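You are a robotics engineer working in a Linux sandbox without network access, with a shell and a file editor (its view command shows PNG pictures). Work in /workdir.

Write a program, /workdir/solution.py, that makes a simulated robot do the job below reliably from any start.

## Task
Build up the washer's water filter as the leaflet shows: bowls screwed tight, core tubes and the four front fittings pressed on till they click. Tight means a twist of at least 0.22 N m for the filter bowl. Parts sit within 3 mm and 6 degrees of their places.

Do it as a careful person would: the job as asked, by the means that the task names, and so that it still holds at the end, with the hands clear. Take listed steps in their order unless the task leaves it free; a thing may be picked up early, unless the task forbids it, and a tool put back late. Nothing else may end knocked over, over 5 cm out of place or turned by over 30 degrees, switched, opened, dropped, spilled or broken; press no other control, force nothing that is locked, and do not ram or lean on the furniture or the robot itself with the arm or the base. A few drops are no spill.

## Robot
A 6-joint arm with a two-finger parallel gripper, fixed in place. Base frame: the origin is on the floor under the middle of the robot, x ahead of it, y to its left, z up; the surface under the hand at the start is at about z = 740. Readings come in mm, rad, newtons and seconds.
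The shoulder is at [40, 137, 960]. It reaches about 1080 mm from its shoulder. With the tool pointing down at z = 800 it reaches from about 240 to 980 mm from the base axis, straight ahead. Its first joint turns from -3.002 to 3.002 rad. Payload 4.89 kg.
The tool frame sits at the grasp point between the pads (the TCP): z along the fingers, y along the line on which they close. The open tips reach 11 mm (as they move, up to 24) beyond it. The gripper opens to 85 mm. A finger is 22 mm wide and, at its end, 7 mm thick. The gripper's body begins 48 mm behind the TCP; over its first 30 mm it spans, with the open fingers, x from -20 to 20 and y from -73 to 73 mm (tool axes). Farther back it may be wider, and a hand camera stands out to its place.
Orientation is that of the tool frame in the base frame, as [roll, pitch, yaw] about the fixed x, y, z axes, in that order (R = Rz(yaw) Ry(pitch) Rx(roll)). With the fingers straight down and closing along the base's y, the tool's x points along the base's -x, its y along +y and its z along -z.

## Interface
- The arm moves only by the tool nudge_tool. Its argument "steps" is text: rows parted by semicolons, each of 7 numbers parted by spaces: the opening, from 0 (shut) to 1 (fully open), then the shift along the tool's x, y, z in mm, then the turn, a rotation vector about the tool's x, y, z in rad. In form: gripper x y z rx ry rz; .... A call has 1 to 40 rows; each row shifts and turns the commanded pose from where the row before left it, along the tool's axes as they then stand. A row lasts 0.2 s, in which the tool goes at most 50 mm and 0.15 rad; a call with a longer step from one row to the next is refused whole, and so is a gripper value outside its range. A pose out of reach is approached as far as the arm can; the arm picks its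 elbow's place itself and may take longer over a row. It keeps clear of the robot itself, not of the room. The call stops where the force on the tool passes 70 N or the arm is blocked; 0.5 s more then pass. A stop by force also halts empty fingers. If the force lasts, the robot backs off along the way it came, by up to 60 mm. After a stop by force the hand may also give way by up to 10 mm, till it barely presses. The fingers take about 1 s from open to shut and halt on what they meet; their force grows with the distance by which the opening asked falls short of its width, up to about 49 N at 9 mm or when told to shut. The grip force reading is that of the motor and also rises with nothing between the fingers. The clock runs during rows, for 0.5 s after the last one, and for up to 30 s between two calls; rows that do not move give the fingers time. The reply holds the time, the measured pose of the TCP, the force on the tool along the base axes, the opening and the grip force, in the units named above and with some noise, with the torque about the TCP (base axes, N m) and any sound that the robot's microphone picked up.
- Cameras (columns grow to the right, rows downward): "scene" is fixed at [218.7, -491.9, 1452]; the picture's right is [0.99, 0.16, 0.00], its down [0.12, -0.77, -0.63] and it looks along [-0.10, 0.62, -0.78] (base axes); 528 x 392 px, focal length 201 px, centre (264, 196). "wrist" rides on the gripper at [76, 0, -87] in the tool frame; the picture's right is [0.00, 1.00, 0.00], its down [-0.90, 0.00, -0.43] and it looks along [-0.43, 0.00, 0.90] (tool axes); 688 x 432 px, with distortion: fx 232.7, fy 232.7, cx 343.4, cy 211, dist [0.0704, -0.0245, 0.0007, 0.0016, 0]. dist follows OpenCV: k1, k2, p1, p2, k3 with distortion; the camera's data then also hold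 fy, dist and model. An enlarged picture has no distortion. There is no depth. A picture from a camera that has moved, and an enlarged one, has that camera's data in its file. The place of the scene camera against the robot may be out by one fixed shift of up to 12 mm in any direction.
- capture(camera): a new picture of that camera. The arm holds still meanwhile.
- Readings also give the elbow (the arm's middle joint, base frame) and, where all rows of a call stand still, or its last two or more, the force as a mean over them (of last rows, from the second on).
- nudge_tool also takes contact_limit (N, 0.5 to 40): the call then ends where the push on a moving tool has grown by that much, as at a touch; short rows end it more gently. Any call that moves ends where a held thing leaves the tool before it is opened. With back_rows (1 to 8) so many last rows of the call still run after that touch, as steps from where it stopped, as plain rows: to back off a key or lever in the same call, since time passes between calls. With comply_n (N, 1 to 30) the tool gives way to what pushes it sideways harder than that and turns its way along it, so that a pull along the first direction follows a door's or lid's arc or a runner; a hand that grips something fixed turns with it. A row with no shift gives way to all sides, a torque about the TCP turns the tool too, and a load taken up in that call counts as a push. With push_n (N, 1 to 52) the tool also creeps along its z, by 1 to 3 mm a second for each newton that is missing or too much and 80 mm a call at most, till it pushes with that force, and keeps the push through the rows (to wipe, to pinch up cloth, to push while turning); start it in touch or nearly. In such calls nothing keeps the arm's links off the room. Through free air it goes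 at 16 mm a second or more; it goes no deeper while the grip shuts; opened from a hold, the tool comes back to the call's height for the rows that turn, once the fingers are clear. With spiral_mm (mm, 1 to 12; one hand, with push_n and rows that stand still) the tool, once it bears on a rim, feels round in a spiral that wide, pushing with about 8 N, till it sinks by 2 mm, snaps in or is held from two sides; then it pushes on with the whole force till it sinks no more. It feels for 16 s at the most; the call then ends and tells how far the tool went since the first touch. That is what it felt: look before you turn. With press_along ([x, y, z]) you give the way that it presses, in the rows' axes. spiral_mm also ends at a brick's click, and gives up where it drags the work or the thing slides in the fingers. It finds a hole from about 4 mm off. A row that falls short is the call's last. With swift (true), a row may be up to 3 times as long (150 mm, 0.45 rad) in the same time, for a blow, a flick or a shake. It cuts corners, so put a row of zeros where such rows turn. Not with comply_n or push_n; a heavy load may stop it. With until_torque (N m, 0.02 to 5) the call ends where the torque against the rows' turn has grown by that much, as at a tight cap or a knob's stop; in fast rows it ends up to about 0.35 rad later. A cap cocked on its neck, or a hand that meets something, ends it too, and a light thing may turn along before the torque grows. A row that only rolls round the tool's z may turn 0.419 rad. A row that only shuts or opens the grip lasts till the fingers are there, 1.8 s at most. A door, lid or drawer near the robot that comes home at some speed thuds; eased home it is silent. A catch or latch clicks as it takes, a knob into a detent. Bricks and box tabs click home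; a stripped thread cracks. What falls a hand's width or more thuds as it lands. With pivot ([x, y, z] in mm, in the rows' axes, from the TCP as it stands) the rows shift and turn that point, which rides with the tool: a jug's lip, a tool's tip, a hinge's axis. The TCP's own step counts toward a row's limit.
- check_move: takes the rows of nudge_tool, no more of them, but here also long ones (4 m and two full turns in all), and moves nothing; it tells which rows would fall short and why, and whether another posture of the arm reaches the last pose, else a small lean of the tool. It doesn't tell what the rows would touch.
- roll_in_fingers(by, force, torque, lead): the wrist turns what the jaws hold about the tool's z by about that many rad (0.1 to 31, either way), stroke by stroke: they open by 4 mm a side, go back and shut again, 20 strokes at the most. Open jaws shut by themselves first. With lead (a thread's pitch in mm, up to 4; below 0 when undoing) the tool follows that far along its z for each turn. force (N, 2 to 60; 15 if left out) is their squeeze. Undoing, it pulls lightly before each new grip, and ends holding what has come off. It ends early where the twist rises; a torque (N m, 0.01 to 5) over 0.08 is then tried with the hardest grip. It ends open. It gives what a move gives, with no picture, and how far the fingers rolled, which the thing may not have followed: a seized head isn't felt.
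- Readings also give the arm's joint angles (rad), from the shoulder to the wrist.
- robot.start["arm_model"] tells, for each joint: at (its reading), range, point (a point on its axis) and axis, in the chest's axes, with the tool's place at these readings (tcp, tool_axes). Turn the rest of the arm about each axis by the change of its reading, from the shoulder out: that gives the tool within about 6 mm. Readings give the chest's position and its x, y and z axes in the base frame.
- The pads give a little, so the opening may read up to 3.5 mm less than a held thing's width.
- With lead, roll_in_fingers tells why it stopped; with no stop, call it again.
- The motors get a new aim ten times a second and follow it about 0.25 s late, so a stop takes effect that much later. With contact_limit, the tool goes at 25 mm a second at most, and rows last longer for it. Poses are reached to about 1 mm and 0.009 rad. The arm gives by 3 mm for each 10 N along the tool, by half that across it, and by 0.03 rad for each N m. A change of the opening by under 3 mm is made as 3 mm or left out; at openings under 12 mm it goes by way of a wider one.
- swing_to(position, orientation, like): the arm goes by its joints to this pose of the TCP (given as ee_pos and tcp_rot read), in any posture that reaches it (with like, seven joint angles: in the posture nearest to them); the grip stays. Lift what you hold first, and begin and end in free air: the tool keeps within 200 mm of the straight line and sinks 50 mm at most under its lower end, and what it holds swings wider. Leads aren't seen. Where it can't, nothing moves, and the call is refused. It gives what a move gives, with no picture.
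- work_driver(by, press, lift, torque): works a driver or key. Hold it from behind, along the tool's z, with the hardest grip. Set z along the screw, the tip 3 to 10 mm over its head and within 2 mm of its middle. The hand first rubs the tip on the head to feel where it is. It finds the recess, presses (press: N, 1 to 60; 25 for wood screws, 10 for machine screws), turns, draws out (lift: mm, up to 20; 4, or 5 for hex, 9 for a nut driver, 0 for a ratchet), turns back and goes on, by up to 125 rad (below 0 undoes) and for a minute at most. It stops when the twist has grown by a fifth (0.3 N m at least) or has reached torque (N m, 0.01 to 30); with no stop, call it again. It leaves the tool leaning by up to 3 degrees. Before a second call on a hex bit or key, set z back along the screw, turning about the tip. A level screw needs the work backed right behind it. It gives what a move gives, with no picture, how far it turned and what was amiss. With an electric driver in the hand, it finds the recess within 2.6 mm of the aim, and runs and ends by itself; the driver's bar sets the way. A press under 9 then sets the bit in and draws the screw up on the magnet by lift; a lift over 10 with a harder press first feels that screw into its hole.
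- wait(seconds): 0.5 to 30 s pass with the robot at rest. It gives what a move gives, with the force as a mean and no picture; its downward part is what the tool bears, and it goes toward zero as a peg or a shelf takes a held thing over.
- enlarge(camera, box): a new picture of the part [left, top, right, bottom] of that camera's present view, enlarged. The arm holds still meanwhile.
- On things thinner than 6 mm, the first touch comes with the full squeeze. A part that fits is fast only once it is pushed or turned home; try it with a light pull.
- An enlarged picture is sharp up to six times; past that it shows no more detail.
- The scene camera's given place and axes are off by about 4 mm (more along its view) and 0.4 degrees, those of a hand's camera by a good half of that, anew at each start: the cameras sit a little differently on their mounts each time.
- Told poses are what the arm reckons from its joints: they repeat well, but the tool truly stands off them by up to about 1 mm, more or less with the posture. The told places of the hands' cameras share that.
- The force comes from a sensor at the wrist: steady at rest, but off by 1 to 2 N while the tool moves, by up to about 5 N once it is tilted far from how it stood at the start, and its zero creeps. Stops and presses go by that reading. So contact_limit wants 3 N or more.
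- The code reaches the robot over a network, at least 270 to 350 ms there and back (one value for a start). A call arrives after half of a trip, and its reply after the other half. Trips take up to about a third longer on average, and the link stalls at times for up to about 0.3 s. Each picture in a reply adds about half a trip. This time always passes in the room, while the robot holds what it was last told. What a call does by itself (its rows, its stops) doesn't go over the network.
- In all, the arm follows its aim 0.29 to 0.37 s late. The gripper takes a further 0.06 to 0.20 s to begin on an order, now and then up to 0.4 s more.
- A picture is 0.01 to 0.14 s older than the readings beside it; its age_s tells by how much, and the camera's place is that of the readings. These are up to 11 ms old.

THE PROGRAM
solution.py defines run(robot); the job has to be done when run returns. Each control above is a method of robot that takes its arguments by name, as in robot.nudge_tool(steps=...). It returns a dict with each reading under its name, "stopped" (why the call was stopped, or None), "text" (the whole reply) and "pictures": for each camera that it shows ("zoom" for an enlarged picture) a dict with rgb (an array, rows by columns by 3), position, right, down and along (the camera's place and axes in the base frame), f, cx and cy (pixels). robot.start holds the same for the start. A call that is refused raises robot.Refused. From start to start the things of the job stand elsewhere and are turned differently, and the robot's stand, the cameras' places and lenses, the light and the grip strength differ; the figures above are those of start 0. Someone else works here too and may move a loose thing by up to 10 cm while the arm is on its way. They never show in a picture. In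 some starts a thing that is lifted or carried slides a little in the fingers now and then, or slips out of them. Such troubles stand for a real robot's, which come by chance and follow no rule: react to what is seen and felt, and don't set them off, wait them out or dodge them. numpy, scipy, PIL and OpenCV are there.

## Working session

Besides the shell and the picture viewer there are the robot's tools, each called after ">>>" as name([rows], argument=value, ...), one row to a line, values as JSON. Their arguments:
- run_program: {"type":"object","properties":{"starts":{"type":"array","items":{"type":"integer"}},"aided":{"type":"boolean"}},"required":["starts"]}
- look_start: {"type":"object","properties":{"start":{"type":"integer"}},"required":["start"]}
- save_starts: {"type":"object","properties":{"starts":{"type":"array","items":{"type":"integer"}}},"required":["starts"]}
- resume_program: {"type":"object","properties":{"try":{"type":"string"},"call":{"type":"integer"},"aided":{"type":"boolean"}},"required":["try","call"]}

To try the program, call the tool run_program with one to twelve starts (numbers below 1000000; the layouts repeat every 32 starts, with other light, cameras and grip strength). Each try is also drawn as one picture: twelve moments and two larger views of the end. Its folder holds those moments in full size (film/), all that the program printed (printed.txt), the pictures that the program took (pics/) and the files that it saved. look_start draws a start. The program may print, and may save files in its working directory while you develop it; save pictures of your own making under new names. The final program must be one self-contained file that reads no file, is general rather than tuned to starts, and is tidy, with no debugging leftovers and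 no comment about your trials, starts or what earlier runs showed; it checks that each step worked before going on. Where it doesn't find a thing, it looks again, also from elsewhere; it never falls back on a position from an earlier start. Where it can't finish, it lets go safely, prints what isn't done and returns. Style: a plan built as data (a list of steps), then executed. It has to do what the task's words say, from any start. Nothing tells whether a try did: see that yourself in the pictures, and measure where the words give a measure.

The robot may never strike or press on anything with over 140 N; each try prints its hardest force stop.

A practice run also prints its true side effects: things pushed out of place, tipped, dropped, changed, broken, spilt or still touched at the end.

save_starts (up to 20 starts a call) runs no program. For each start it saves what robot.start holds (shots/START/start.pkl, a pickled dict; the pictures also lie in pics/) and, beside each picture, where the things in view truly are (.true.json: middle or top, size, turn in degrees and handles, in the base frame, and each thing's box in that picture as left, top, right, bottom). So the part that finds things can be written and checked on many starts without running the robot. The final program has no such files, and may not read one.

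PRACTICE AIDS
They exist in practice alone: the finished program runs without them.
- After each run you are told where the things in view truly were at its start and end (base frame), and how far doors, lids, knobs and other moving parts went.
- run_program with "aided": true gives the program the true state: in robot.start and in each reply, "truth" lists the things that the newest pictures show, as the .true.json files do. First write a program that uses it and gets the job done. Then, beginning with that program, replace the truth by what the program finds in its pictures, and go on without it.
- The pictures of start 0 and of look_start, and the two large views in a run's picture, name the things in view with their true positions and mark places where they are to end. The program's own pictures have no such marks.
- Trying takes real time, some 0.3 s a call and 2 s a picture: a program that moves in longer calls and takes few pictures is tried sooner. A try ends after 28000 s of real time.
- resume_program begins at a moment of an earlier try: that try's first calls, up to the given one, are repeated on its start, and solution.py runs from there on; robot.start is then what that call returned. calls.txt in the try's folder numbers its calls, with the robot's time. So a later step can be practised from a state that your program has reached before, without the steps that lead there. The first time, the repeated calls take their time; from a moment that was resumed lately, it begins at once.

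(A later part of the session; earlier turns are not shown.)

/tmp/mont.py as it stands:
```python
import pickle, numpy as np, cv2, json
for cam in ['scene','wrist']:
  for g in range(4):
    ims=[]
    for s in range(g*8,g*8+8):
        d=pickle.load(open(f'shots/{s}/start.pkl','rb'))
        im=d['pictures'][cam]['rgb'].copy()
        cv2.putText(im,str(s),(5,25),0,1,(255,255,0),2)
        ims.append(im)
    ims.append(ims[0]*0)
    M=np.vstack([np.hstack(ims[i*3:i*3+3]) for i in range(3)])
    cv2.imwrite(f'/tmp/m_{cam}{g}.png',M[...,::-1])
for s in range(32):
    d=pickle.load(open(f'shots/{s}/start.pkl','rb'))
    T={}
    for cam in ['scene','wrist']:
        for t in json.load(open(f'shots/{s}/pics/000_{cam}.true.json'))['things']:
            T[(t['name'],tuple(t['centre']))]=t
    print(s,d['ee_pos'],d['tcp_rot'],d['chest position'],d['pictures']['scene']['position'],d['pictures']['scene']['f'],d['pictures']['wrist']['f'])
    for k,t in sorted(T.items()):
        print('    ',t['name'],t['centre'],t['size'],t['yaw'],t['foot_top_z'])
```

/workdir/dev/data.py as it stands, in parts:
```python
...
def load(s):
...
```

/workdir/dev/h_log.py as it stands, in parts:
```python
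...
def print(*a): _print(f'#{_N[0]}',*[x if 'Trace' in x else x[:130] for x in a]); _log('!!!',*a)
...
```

```bash
cd /workdir && cat src/f_job* | head -420
```

```text
# --------------------------------------------------------------------- the job

TIGHT = 0.35                # N m; the task asks for 0.22 at least
HARDEST_PUSH = 54.0
BORNE_OUT = 0.4             # the least share of a part's edges that a close picture must show
CLOSE_WINDOWS = (4, 3, 2, 1.5, 1, 0.7)


class Job:
    def __init__(self, robot, plan):
        self.arm, self.scene, self.plan = Arm(robot), Scene(), plan
        self.held = None    # the part in the fingers, in the tool's frame

    # ---- getting about

    def in_hand(self):
        return self.held.moved(self.arm.tcp, self.arm.tool)

    def travel(self, place, axes, opening=None):
        """Goes to a pose in free air, over everything that stands on the way."""
        arm = self.arm
        hanging = 25 if self.held is None else 20 + arm.tcp[2] - self.in_hand().foot[2]
        height = self.scene.tallest(arm.aim, place) + hanging + 20
        if opening not in (None, arm.opening) and arm.aim[2] < height:
            arm.go(*way_up(arm.aim, arm.axes, height))
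        arm.go(*way_up(arm.aim, arm.axes, height), *way_up(place, axes, height)[::-1],
               (place, axes), opening=opening)

    def lower(self, depth, step):
        """Goes down by depth at the most; tells whether it touched something."""
        return depth > 0.2 and not self.arm.shift(-depth * UP, step=step, contact_limit=4)

    # ---- looking

    def find_head(self):
        """Finds the head, and calibrates the camera's mount and white on it."""
        for azimuth in (0.4, 0, 0.8, -0.4, 1.2):
            self.travel(SHOULDER + 650 * heading(azimuth) + 90 * UP, tool_axes(azimuth),
                        FULL_OPENING)
            pose, score = spot_head(self.arm.look())
            if score > 0.45 and self.calibrate(pose):
                return
        raise Trouble('the filter head was not found')

    def calibrate(self, pose):
        camera, middle, views = self.arm.camera, bearing(pose), []
        for *offset, yaw in ((0, 0, 950, -2.1), (0, 0, 880, -1.05), (0, -100, 950, 0),
                             (-60, 100, 950, 0), (50, 0, 950, 0), (0, 0, 880, 1.05),
                             (0, 0, 950, 2.1)):
            self.arm.go((on_head((*pose[:2], middle), offset), tool_axes(middle + yaw)))
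            views.append(self.arm.look(head_surroundings(pose)))
        camera.correction = np.zeros(6)
        values, shares = align(views, MountModel(camera), [*pose, *camera.correction],
                               (10, 10, 0.1, 4, 4, 4, 0.008, 0.008, 0.008),
                               (10, 8, 6, 4, 3, 2, 1, 0.7, 0.7))
        if not np.median(shares) > 0.6:
            return False
        self.scene.head = values[:3]
        paint = on_head(values, (*NECKS[0], PLATE) + np.mean(PAINT_RADII) * circle(48))
        whites = [view.sample(view.project(paint))[view.sees(paint, self.scene.cylinders())]
                  for view in views]
        camera.gain = (WHITE / np.median(np.concatenate(whites), axis=0)).astype(np.float32)
        return True

    def track_head(self):
        """Measures the head anew from where the hand is: it lies loose on the table."""
        scene = self.scene
        view = self.arm.look(head_surroundings(scene.head))
        parts = scene.parts() + ([self.in_hand()] if self.held else [])
        model = HeadModel(cylinder for part in parts for cylinder in part.cylinders)
        for windows in ((2, 1.5, 1, 0.7), (12, 8, 6, 4, 3, 2, 1, 0.7)):
            pose, (share,) = align([view], model, scene.head, (5, 5, 0.04), windows)
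            if share > 0.6:
                scene.head = pose
                return
        raise Trouble('the head is not where it was')

    def survey(self, sideways=0.0):
        """Looks over the table from three arcs and notes every part that is still to go on."""
        scene, views = self.scene, []
        middle = np.arctan2(*(scene.head[:2] - SHOULDER[:2])[::-1]) + sideways
        for distance, tilt, sweep in ((560, 0, np.linspace(0.6, -0.6, 5)),
                                      (710, 0.15, np.linspace(-0.7, 0.7, 6)),
                                      (850, 0.35, np.linspace(0.5, -0.6, 6))):
            for azimuth in middle + sweep:
                self.travel(SHOULDER + distance * heading(azimuth) + 30 * UP,
                            tool_axes(azimuth, tilt), FULL_OPENING)
                views.append(self.arm.look())
        grid = level_grid(scene.head, 560, GRID_STEP)
        wanted = [step.kind for step in self.plan if step not in scene.mounted]
        scene.loose = find_parts(views, wanted, grid, scene.head,
                                 [scene.in_place(step) for step in scene.mounted])
        scene.bare = bare_places(views, grid)

    def refit_loose(self, part, view):
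        """Updates a loose part from a close view, which must bear it out."""
        fitted, share = fit_part([view], part, self.scene.cylinders(besides=part),
                                 (4, 4, 0.1, *RIGID), CLOSE_WINDOWS)
        if not share > BORNE_OUT:
            raise Trouble(f'the {part.kind.name} is not where it was')
        part.foot = fitted.foot

    def check_neighbours(self, view):
        for part in self.scene.loose:
            fitted, share = fit_part([view], part, self.scene.cylinders(besides=part),
                                     (2, 2, 1, *RIGID), (2, 1.5, 1))
            whole = view.sees(part.surroundings(3), self.scene.cylinders(besides=part)).mean() > 0.9
            if whole and share < 0.33:
                raise Trouble(f'the {part.kind.name} is not where it was')

    def refit_held(self):
        """Measures how the part sits in the fingers; it may have slid down in them."""
        arm, part = self.arm, self.in_hand()
        sliding = part.moved(-12 * UP, np.eye(3))
        view = arm.look(np.concatenate([part.surroundings(8), sliding.surroundings(8)]))
        fits = [fit_part([view], part.moved(slide * arm.tool[:, 2], np.eye(3)), (),
                         (0.15, 0.3, 3, 0.003, 0.003), (3, 2, 1.5, 1, 0.7),
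                         frame=arm.tool, pivot=np.mean(part.kind.grip))
                for slide in (0, 5, 10, 15, 20)]
        part, share = max(fits, key=lambda fit: np.nan_to_num(fit[1]))
        if not share > BORNE_OUT:
            raise Trouble(f'the {part.kind.name} sits askew in the fingers')
        self.held = part.relative_to(arm.tcp, arm.tool)

    def height_on_head(self, step):
        """How high the step's part stands on its place; None if it is not seen there."""
        scene = self.scene
        top = max(step.home + step.kind.height, step.entry) + 10
        for offset in ((0, 0, 40), (40, 0, 70), (-40, 0, 70)):
            axes = self.axes_over(step)
            self.travel(scene.in_place(step, top).foot + offset @ turn(scene.head[2] * UP).T, axes)
            self.track_head()
            view = self.arm.look(scene.in_place(step, step.home + 6).surroundings(14))
            fits = [fit_part([view], scene.in_place(step, height), scene.cylinders(besides=step),
                             (0.1, 0.1, 3, *RIGID), CLOSE_WINDOWS[1:])
                    for height in step.home + np.array([0, 8, 16])]
            part, share = max(fits, key=lambda fit: np.nan_to_num(fit[1]))
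            if share > BORNE_OUT:
                return part.foot[2]
        return None

    def axes_over(self, step):
        """Upright axes of the hand over a place, with the camera before the head if it can be."""
        part, points = self.scene.in_place(step), self.scene.obstacles(besides=step)
        if step.kind is RING:
            points = points[points[:, 2] > NECK_TOP + 5]
        options = []
        for amiss in sorted(np.radians(np.arange(-180, 180, 5)), key=abs):
            tool = tool_axes(self.scene.head[2] + np.pi / 2 + amiss)
            tcp = grasp_point(part, tool)
            if abs(arm_posture(tcp, tool)[1]) < ROLL_LIMIT - 0.05:
                beyond = np.linalg.norm(points[:, :2] - part.foot[:2], axis=1) > 35
                room = clearance(points[beyond], tcp, tool, step.kind.width + 10)
                options.append((min(room, 6) - 2 * abs(amiss), tool))
        return max(options, key=lambda option: option[0])[1]

    # ---- taking and putting down

    def fetch(self, step):
        """Takes a part for this step with the hand upright, first bringing it nearer if need be."""
        scene = self.scene
        for sideways in (0, 0.12, -0.12):
            if not any(part.kind is step.kind for part in scene.loose):
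                self.survey(sideways)
        parts = [part for part in scene.loose if part.kind is step.kind]
        if not parts:
            raise Trouble(f'no {step.kind.name} was found')
        part = min(parts, key=lambda part: np.linalg.norm(part.foot[:2] - SHOULDER[:2]))
        liked_yaw = scene.head[2] + np.pi / 2
        self.take(part, liked_yaw)
        if self.arm.axes[2, 2] > -0.999:
            self.take(self.put_down(), liked_yaw)

    def take(self, part, liked_yaw):
        arm, kind, scene = self.arm, part.kind, self.scene
        part.foot[2] = min(TABLE, TRAY, RAIL if kind is RING else TRAY, PLATE,
                           key=lambda level: abs(level - part.foot[2]))
        tool = choose_grasp(part, scene.obstacles(besides=part), liked_yaw)
        over = kind.height - kind.grip[0] + 10
        grasp = grasp_point(part, tool)
        high = way_up(grasp, tool, max(grasp[2] + over + 40, scene.tallest(grasp, grasp) + 45))
        self.travel(*high[-1], open_width(kind))
        view = arm.look()
        self.refit_loose(part, view)
        self.check_neighbours(view)
        if kind is RING and part.foot[2] > TRAY + 4:
            tool = choose_grasp(part, scene.obstacles(besides=part), rail_direction(view, part),
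                                period=np.pi)
            arm.move((arm.aim, tool))
        if not arm.move((grasp_point(part, tool) + over * UP, tool), step=5, contact_limit=4):
            raise Trouble(f'something is in the way over the {kind.name}')
        self.refit_loose(part, arm.look(part.surroundings(14)))
        grasp = grasp_point(part, tool)
        arm.move((np.array([*grasp[:2], arm.aim[2]]), tool))
        if self.lower(arm.aim[2] - grasp[2], step=3):
            if arm.tcp[2] > grasp[2] + 5:
                raise Trouble(f'the fingers met something beside the {kind.name}')
            arm.shift((1 + fingertip(kind.width) - fingertip(arm.opening)) * UP)
        self.refit_loose(part, arm.look(part.surroundings(10)))
        arm.grip(0)
        held = part.relative_to(arm.tcp, arm.tool)
        held.foot[1] = -kind.beside
        if abs(arm.reading['opening'] - kind.width) > 4:
            arm.grip(open_width(kind))
            raise Trouble(f'the fingers did not close on the {kind.name}')
        self.held = held
        scene.loose.remove(part)
        arm.shift(25 * UP, step=8)

    def put_down(self):
        """Stands the held part on a free place of the table; gives it as it stands there."""
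        arm, place = self.arm, self.scene.free_place(self.arm.tcp)
        axes = turn((bearing(place) - bearing(arm.tcp)) * UP) @ arm.axes
        self.travel(place + 35 * UP - axes @ self.held.foot, axes)
        if not self.lower(40, step=2):
            raise Trouble('the table was not felt')
        part = Part(self.held.kind, np.array([*self.in_hand().foot[:2], TABLE]))
        self.let_go(open_width(part.kind))
        self.scene.loose.append(part)
        arm.shift((part.kind.height - part.kind.grip[0] + 10) * UP, step=8)
        return part

    def let_go(self, opening):
        """Eases off until the hand bears on nothing, and opens it."""
        arm = self.arm
        if np.linalg.norm(arm.aim - arm.tcp) > 1.5:
            arm.move((arm.tcp + 0.1 * (arm.aim - arm.tcp), arm.axes), step=4)
        self.held = None
        arm.grip(opening)

    # ---- mounting

    def line_up(self, step, gap):
        """Measures head and held part, and holds the part's foot a gap over its entry."""
        self.refit_held()
        self.track_head()
        target = self.scene.in_place(step, step.entry + gap).foot
        for _ in range(2):
            error = target - self.in_hand().foot
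            if np.linalg.norm(error[:2]) > 0.4 or abs(error[2]) > 1:
                if not self.arm.shift(error, step=4, contact_limit=4):
                    return

    def bring(self, step):
        """Carries the held part over its place and lowers it until it rests."""
        arm, axes = self.arm, self.axes_over(step)
        self.travel(self.scene.in_place(step, step.entry + 32).foot - axes @ self.held.foot, axes)
        self.line_up(step, 4)
        arm.heard = ''
        if step.kind is RING:
            if not self.lower(10, step=1):
                raise Trouble('the neck was not felt')
            return
        for feel_round in (False, True):
            if feel_round:
                arm.shift((step.entry + 12 - min(self.in_hand().foot[2], step.entry)) * UP, step=4)
                self.line_up(step, 3)
            if self.slide_on(step):
                return
        arm.rest(3, push_n=8, spiral_mm=3)
        if not self.slide_on(step):
            raise Trouble(f'the {step.kind.name} does not go onto its place')

    def slide_on(self, step):
        """Lowers the part, slowly at each rim, until it rests; tells whether it got past them."""
        last_rim = NECK_TOP if step.fastening == 'screw' else step.entry
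        stages = [(step.entry - 4, 1.2), (step.home + 5, 4), (step.home - 3, 1.2)]
        if step.fastening == 'screw':
            stages[1] = (last_rim + 3, 4)
        enough = last_rim - 1.5 if step.fastening == 'screw' else step.home + 5
        for height, pace in stages:
            while self.lower((before := self.in_hand().foot[2]) - height, pace):
                reached = self.in_hand().foot[2]
                if reached < enough or before - reached < 1:
                    return reached < enough
        return True

    def press(self, force, depth):
        """Pushes down in short steps, giving way sideways, until a click, a force or a depth."""
        arm = self.arm
        unloaded, start = arm.force, arm.tcp[2]
        while 'snap' not in arm.heard and arm.force[2] < force and start - arm.tcp[2] < depth:
            sideways = (0.12 * (arm.force - unloaded)[:2]).clip(-1, 1)
            if not arm.shift(np.array([*sideways, -2]), step=1.2):
                break

    def press_from_above(self, step, force):
        """Presses on a mounted part's top with the fingertips."""
        arm, kind = self.arm, step.kind
        opening = 2 * (kind.marks[0][1] + 1.5) if kind is RING else 0
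        part = self.scene.in_place(step)
        top = max(part.foot[2] + kind.height, NECK_TOP + 6) + fingertip(opening)
        self.travel(np.array([*part.foot[:2], top + 18]), self.axes_over(step), opening)
        arm.heard = ''
        home = part.foot[2] + kind.height + fingertip(opening)
        for _ in range(3):
            if arm.tcp[2] > home + 3:
                self.lower(arm.aim[2] - home + 3, step=2)
        self.press(force, arm.tcp[2] - home + 4)
        arm.shift(30 * UP, step=8)

    def screw(self, step):
        """Turns the bowl that is between the fingers down its thread until it is tight."""
        for _ in range(3):
            self.arm.roll(by=24, force=25, torque=TIGHT, lead=3)
            if 'torque asked' in self.arm.reading['text']:
                return True
        return False

    def mount(self, step):
        """Puts the held part on and fastens it; tells whether the fastening was felt to take."""
        arm, fast = self.arm, True
        self.bring(step)
        if step.fastening == 'click':
            self.press(HARDEST_PUSH, depth=8)
            fast = 'snap' in arm.heard
        elif step.fastening == 'slip':
            self.press(8, depth=6)
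        self.let_go(step.kind.width + 8)
        self.scene.mounted.append(step)
        if step.fastening == 'screw':
            fast = self.screw(step)
        arm.shift((step.kind.height - step.kind.grip[0] + 8) * UP, step=8)
        if step.fastening == 'lay':
            self.press_from_above(step, 6)
        return fast

    def fasten_again(self, step):
        """Has another go at a part that stands on its place but is not home."""
        arm, scene = self.arm, self.scene
        if step.fastening != 'screw':
            self.press_from_above(step, HARDEST_PUSH if step.fastening == 'click' else 15)
            return step.fastening != 'click' or 'snap' in arm.heard
        height = self.height_on_head(step) or step.home
        grasp = grasp_point(scene.in_place(step, height), arm.axes)
        arm.grip(step.kind.width + 10)
        if self.lower(arm.aim[2] - grasp[2], step=4):
            raise Trouble('the fingers met something beside the bowl')
        fast = self.screw(step)
        arm.shift(45 * UP, step=8)
        return fast

    def carry_out(self, step):
        """Does one step and checks it; tells whether it is done."""
        fast = troubled = False
        for _ in range(7):
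            try:
                if troubled:
                    self.recover()
                    troubled = False
                if step in self.scene.mounted:
                    fast = self.fasten_again(step) or fast
                else:
                    self.fetch(step)
                    fast = self.mount(step)
                height = self.height_on_head(step)
                if height is None:
                    self.scene.mounted.remove(step)
                    raise Trouble(f'the {step.kind.name} is not on its place')
                if fast and height < step.home + 3:
                    return True
                print(f'{step}: not home yet')
            except Trouble as trouble:
                print(f'{step}: {trouble}')
                troubled = True
        return False

    def make_safe(self):
        """Backs off upwards and puts down whatever the hand still holds."""
        arm = self.arm
        if self.held and arm.reading['opening'] < self.held.kind.width - 5:
            self.held = None
        arm.shift(20 * UP, step=5)
        if self.held:
            self.put_down()

    def recover(self):
        """After trouble: frees the hand and finds the head and the loose parts anew."""
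        self.make_safe()
        self.stand_off()
        try:
            self.track_head()
        except Trouble:
            self.scene.head = spot_head(self.arm.look())[0]
            self.track_head()
        self.survey()

    def stand_off(self):
        head = self.scene.head
        self.travel(np.array([*head[:2], 1000]), tool_axes(bearing(head)), FULL_OPENING)


def head_surroundings(pose):
    return on_head(pose, [(x, y, PLATE) for x in (-145, 145) for y in (-78, 78)])
```

```bash
cd /workdir && cat src/g_plan.py dev/h_log.py dev/build.sh dev/seg.py dev/mont.py; ls runs | tail -20; ls start0/pics
```

```text
# -------------------------------------------------------------------- the plan

TUBE_TOP = 849.0
PLAN = [
    *(Step(RING, neck, NECK_TOP, PLATE, 'lay') for neck in NECKS),
    *(Step(TUBE, neck, 782, PLATE, 'click') for neck in NECKS),
    *(Step(kind, neck, TUBE_TOP, PLATE, 'slip')
      for kind, neck in zip((SEDIMENT, CARBON, RESIN), NECKS)),
    *(Step(CAP, neck, TUBE_TOP, 840, 'slip') for neck in NECKS),
    *(Step(BOWL, neck, 854, 774, 'screw') for neck in NECKS),
    Step(GAUGE, PINS[1], PIN_TOP, NUT_TOP, 'click'),
    Step(WHEEL, PINS[2], PIN_TOP, NUT_TOP, 'click'),
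    Step(INLET, PINS[0], PIN_TOP, NUT_TOP, 'click'),
    Step(OUTLET, PINS[3], PIN_TOP, NUT_TOP, 'click'),
]


def run(robot):
    job, left = Job(robot, PLAN), list(PLAN)
    try:
        job.find_head()
        job.survey()
        while left and job.carry_out(left[0]):
            left.pop(0)
        job.make_safe()
        job.stand_off()
    except (Trouble, robot.Refused) as trouble:
        print(f'stopped: {trouble}')
    print('not done: ' + '; '.join(map(str, left)) if left else 'the filter is built up')


# ---- development logging
import pickle, traceback
_L=open('log.txt','w'); _N=[0]; _T=[[]]; _V=[]
def _log(*a): _L.write(' '.join(map(str,a))+'\n'); _L.flush()
np.set_printoptions(precision=2,suppress=True,linewidth=200)
class _R:
    def __init__(s,r): s.r=r; s.start=r.start; s.Refused=r.Refused; s.t=0
    def __getattr__(s,k):
        def f(**kw):
            import sys
            who=[]; fr=sys._getframe(1)
            while fr and len(who)<3:
                if fr.f_code.co_name not in('nudge','move','go','shift','<genexpr>','look','<listcomp>') : who.append(fr.f_code.co_name)
                fr=fr.f_back
            r=getattr(s.r,k)(**kw); _N[0]+=1
            if r.get('truth'): _T[0]=r['truth']
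            if k=='enlarge': _log(f'#{_N[0]} look',who[0]); return r
            s.t=r['t']
            ex=[l for l in r['text'].split('\n') if l.split(':')[0] not in ('t','ee_pos','tcp_rot','ft_force','wrist_torque','opening','grasp_force','joint angles','elbow','chest position','chest axes',"joints allow a turn about the tool's z of") and not l.startswith('mean')]
            ex=' | '.join(ex).replace("the force on the tool changed by as much as was asked; the commanded pose now lies on the row's line, as far along as the tool got",'TOUCH')
            _log(f"#{_N[0]} {r['t']:.0f}s",'<'.join(who),r['ee_pos'],'F',r['ft_force'],'o',r['opening'],ex[:330])
            return r
        return f
def _true(kind,foot):
    c=[t for t in _T[0] if t['name']==kind.name]
    if not c: return ''
    t=min(c,key=lambda t:np.linalg.norm(np.array([*t['centre'][:2],t['foot_top_z'][0]])-foot))
    return f"true-est {np.array([*t['centre'][:2],t['foot_top_z'][0]])-foot} tilt {t['tilt']}"
_fit=fit_part
def fit_part(views,part,others,spread,windows,**k):
    import sys
    p,sh=_fit(views,part,others,spread,windows,**k); who=sys._getframe(1).f_code.co_name
    if who in('refit_held','height_on_head'): who='~'+who
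    if who!='find_parts' and not(who=='check_neighbours' and not sh<.4): _log('     fit',who,part.kind.name,p.foot,'moved',p.foot-part.foot,f'lean {np.degrees(p.lean):.1f} share {sh:.2f} col {colour_match(views,p):.2f}',_true(part.kind,p.foot) if sh>.4 else '')
    return p,sh
_align=align
def align(views,model,guess,spread,windows):
    v,sh=_align(views,model,guess,spread,windows)
    if isinstance(model,HeadModel): _log('     head',v[:2],f'{np.degrees(v[2]):.2f}',v[3:],sh)
    return v,sh
_find=find_parts
def find_parts(views,wanted,*a):
    F=_find(views,wanted,*a); _log('     found',len(F),'of',len(wanted),[(p.kind.name[:8],*p.foot.round().tolist()) for p in F]); return F
_look=Arm.look
def look(s,points=None):
    v=_look(s,points); _V.append((_N[0],v.tcp,v.opening,s.camera.correction,s.camera.gain)); return v
Arm.look=look
_co=Job.carry_out
def carry_out(s,step):
    _log('=====',step,'call',_N[0]); ok=_co(s,step); _log('     done',ok,_true(step.kind,s.scene.in_place(step).foot))
    pickle.dump((s.scene.head,_V),open('views.pkl','wb')); return ok
Job.carry_out=carry_out
_print=print
def print(*a): _print(f'#{_N[0]}',*[x if 'Trace' in x else x[:130] for x in a]); _log('!!!',*a)
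_run=run
def run(robot):
    try: _run(_R(robot))
    except Exception: print(traceback.format_exc()[-900:])
#!/bin/bash
# build.sh [extra files]: sol.py = sources; solution.py = sources + extras
cd /workdir; cat src/*.py > dev/sol.py; cat src/*.py "$@" > solution.py
import sys,re
run,a,b=sys.argv[1],int(sys.argv[2]),int(sys.argv[3]); pat=sys.argv[4] if len(sys.argv)>4 else ''
n=0; grp=[]; out=[]
def flush():
    if grp: out.append(max(grp,key=lambda l:float(re.search(r'share (\S+)',l)[1].replace('nan','0')))); grp.clear()
for l in open(f'/workdir/runs/{run}/log.txt'):
    l=l.rstrip()
    if l[:1]=='#': n=int(l[1:].split()[0])
    if not a<=n<=b: continue
    if re.search(r'fit ~?(refit_held|height_on)',l): grp.append(l); continue
    flush()
    if re.search(r's travel|<travel|^#\d+ look',l) and 'stopped' not in l: continue
    out.append(l)
flush()
for l in out:
    if re.search(pat,l): print(re.sub(r'<\S+','',re.sub(r' +',' ',l))[:230])
import cv2,glob,numpy as np,sys,os
# usage: mont.py out cols scale files...
out,cols,sc=sys.argv[1],int(sys.argv[2]),float(sys.argv[3])
ims=[]
for f in sys.argv[4:]:
    im=cv2.imread(f); im=cv2.resize(im,(int(688*sc),int(432*sc)),interpolation=cv2.INTER_AREA if sc<1 else cv2.INTER_CUBIC)
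    cv2.putText(im,'/'.join(f.split('/')[-3::2]),(4,16),0,0.5,(0,255,255),1); ims.append(im)
while len(ims)%cols: ims.append(ims[0]*0)
cv2.imwrite(out,np.vstack([np.hstack(ims[i:i+cols]) for i in range(0,len(ims),cols)]))
022_start11
022_start13
022_start15
022_start19
022_start2
022_start21
022_start24
022_start28
022_start4
022_start5
023_start0
023_start21
024_start0
024_start4
025_start0
025_start1
025_start19
025_start21
025_start4
025_start5
000_scene.json
000_scene.png
000_wrist.json
000_wrist.png
```

View /workdir/start0/pics/000_wrist.png

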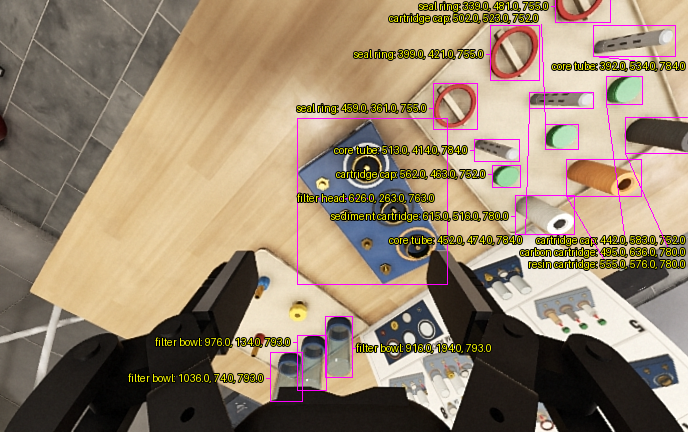

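```bash
cd /workdir && for s in 0 19; do grep -n "=====" runs/025_start$s/log.txt | head -5; done; python dev/seg.py 025_start19 50 100
```

```text
55:===== seal ring at -85 mm along the head call 52
212:===== seal ring at +0 mm along the head call 183
329:===== seal ring at +85 mm along the head call 273
389:===== core tube at -85 mm along the head call 313
432:===== core tube at +0 mm along the head call 341
55:===== seal ring at -85 mm along the head call 52
98:===== seal ring at +0 mm along the head call 80
142:===== seal ring at +85 mm along the head call 109
 found 19 of 19 [('seal rin', 530.0, 361.0, 752.0), ('seal rin', 410.0, 481.0, 752.0), ('seal rin', 470.0, 421.0, 753.0), ('shut-off', 923.0, 109.0, 745.0), ('cartridg', 633.0, 463.0, 745.0), ('cartridg', 573.0, 523.0, 745.0), ('c
===== seal ring at -85 mm along the head call 52
 fit refit_loose seal ring [470.25 420.08 753.01] moved [-0.1 -0.66 0.01] lean 0.0 share 0.94 col 1.00 true-est [-0.25 0.92 -0.01] tilt 0
#56 115s take [447.4, 425.8, 871.4] F [0.0, -0.1, -0.1] o 18.1
#57 120s take [453.3, 436.7, 789.4] F [-0.4, -0.4, 0.0] o 18.1
 fit refit_loose seal ring [469.88 420.51 753.01] moved [-0.37 0.44 0. ] lean 0.0 share 0.92 col 1.00 true-est [ 0.12 0.49 -0.01] tilt 0
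#59 121s take [452.5, 437.5, 789.9] F [-0.1, -0.7, -0.2] o 18.1
#60 123s lower [452.7, 437.4, 775.6] F [-0.1, -0.2, 0.4] o 18.1
 fit refit_loose seal ring [469.8 420.27 753.01] moved [-0.08 -0.25 0. ] lean 0.0 share 0.89 col 1.00 true-est [ 0.2 0.73 -0.01] tilt 0
#62 126s grip [452.7, 437.5, 775.7] F [-0.2, -0.1, 0.3] o 8.5
#63 127s take [452.7, 437.6, 800.1] F [-0.1, 0.3, -0.6] o 8.5
 fit ~refit_held seal ring [775.18 274.73 816. ] moved [-0.04 0.01 -0.89] lean 0.2 share 0.77 col 1.00 true-est [-0.18 0.27 1. ] tilt 0
 head [706.94 215.27] 239.49 [] [0.95]
#67 135s line_up [786.0, 295.4, 813.9] F [-0.5, 0.0, 0.2] o 8.5
#68 137s line_up [786.1, 295.4, 814.0] F [-0.6, 0.4, 0.5] o 8.5
#69 139s lower [786.2, 295.4, 810.6] F [0.2, 0.5, 0.8] o 8.5 stopped in row 7: TOUCH
#70 140s grip [786.2, 295.4, 810.5] F [0.1, -0.2, 0.2] o 16.3
#71 142s mount [786.3, 295.6, 822.0] F [-0.1, -0.1, -0.6] o 16.3
#74 150s lower [774.9, 276.0, 796.0] F [-0.6, -0.3, 0.2] o 45.9 stopped in row 21: TOUCH
#75 151s press [774.9, 276.0, 795.6] F [-1.0, 0.4, 5.6] o 46.2
#76 153s press [774.8, 275.9, 795.6] F [-1.9, 2.0, 9.4] o 46.6
#77 154s press_from_above [774.4, 275.4, 821.8] F [-0.2, -0.2, -0.2] o 46.2
 head [706.74 215.24] 239.51 [] [0.93]
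 fit ~height_on_head seal ring [774.02 274.32 771.74] moved [0.03 0.04 1.74] lean 0.0 share 0.75 col 0.62 true-est [ 0.98 -0.32 -1.74] tilt 0
 done True true-est [ 1. -0.28 0. ] tilt 0
===== seal ring at +0 mm along the head call 80
 fit refit_loose seal ring [530.62 360.92 753. ] moved [0.14 0.32 0. ] lean 0.0 share 0.91 col 1.00 true-est [-0.62 0.08 -0. ] tilt 0
#84 167s take [554.2, 363.4, 870.2] F [0.0, -0.3, 0.0] o 18.5
#85 172s take [512.6, 377.5, 788.4] F [0.3, 0.0, 0.4] o 18.5
 fit refit_loose seal ring [529.87 360.48 753.01] moved [-0.76 -0.43 0.01] lean 0.0 share 0.92 col 1.00 true-est [ 0.13 0.52 -0.01] tilt 0
#87 174s take [512.0, 377.4, 788.5] F [0.3, -0.1, 0.0] o 18.5
#88 176s lower [511.8, 377.4, 774.3] F [-0.2, 0.2, 0.0] o 18.5
 fit refit_loose seal ring [529.93 360.24 753.01] moved [ 0.06 -0.24 0. ] lean 0.0 share 0.86 col 1.00 true-est [ 0.07 0.76 -0.01] tilt 0
#90 178s grip [511.9, 377.4, 774.5] F [-0.5, 0.2, -0.2] o 8.5
#91 180s take [511.9, 377.4, 798.9] F [-0.3, 0.6, -0.6] o 8.5
 fit ~refit_held seal ring [730.91 200.59 815.91] moved [-0.07 -0.08 3.3 ] lean 0.4 share 0.71 col 1.00 true-est [-0.91 0.41 1.09] tilt 1
 head [707.14 215.08] 239.50 [] [0.94]
#96 189s line_up [742.7, 222.7, 813.8] F [0.3, 0.1, 0.2] o 8.5
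#97 190s line_up [743.7, 221.6, 812.8] F [-0.2, 0.1, 0.2] o 8.5
#98 192s lower [743.8, 221.7, 810.4] F [0.3, -0.2, 0.8] o 8.5 stopped in row 6: TOUCH
#99 194s grip [743.7, 221.7, 810.4] F [0.0, 0.2, 0.1] o 16.6
#100 195s mount [743.8, 222.0, 822.2] F [0.0, -0.2, -0.6] o 16.6
```

```bash
cd /workdir && python - <<'E'
import json,glob
f=sorted(glob.glob('shots/0/pics/*.true.json'))
print(f)
d=json.load(open(f[0]))
print(type(d))
for t in (d if isinstance(d,list) else d.get('things',d)):
    if 'ring' in t['name'] or 'head' in t['name']: print(t)
print([t['name'] for t in d])
E
ls runs/025_start19/pics | head -60
```

```text
['shots/0/pics/000_scene.true.json', 'shots/0/pics/000_wrist.true.json']
<class 'dict'>
{'name': 'filter head', 'centre': [626.0, 263.0, 763.0], 'size': [274.0, 139.0, 46.0], 'yaw': 34.0, 'tilt': 0, 'foot_top_z': [740.0, 786.0], 'box': [339, 156, 405, 195]}
{'name': 'seal ring', 'centre': [339.0, 481.0, 755.0], 'size': [56.0, 56.0, 4.0], 'yaw': -45.0, 'tilt': 0, 'foot_top_z': [753.0, 757.0]}
{'name': 'seal ring', 'centre': [399.0, 421.0, 755.0], 'size': [56.0, 56.0, 4.0], 'yaw': -45.0, 'tilt': 0, 'foot_top_z': [753.0, 757.0]}
{'name': 'seal ring', 'centre': [459.0, 361.0, 755.0], 'size': [56.0, 56.0, 4.0], 'yaw': -45.0, 'tilt': 0, 'foot_top_z': [753.0, 757.0], 'box': [330, 154, 341, 161]}
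000_scene.json
000_scene.png
000_wrist.json
000_wrist.png
002_zoom.json
002_zoom.png
005_zoom.json
005_zoom.png
007_zoom.json
007_zoom.png
010_zoom.json
010_zoom.png
012_zoom.json
012_zoom.png
015_zoom.json
015_zoom.png
017_zoom.json
017_zoom.png
020_zoom.json
020_zoom.png
022_zoom.json
022_zoom.png
025_zoom.json
025_zoom.png
027_zoom.json
027_zoom.png
030_zoom.json
030_zoom.png
032_zoom.json
032_zoom.png
035_zoom.json
035_zoom.png
037_zoom.json
037_zoom.png
040_zoom.json
040_zoom.png
042_zoom.json
042_zoom.png
046_zoom.json
046_zoom.png
048_zoom.json
048_zoom.png
051_zoom.json
051_zoom.png
053_zoom.json
053_zoom.png
056_zoom.json
056_zoom.png
059_zoom.json
059_zoom.png
062_zoom.json
062_zoom.png
064_zoom.json
064_zoom.png
068_zoom.json
068_zoom.png
072_zoom.json
072_zoom.png
075_zoom.json
075_zoom.pngTraceback (most recent call last):
  File "<stdin>", line 8, in <module>
TypeError: string indices must be integers, not 'str'
```

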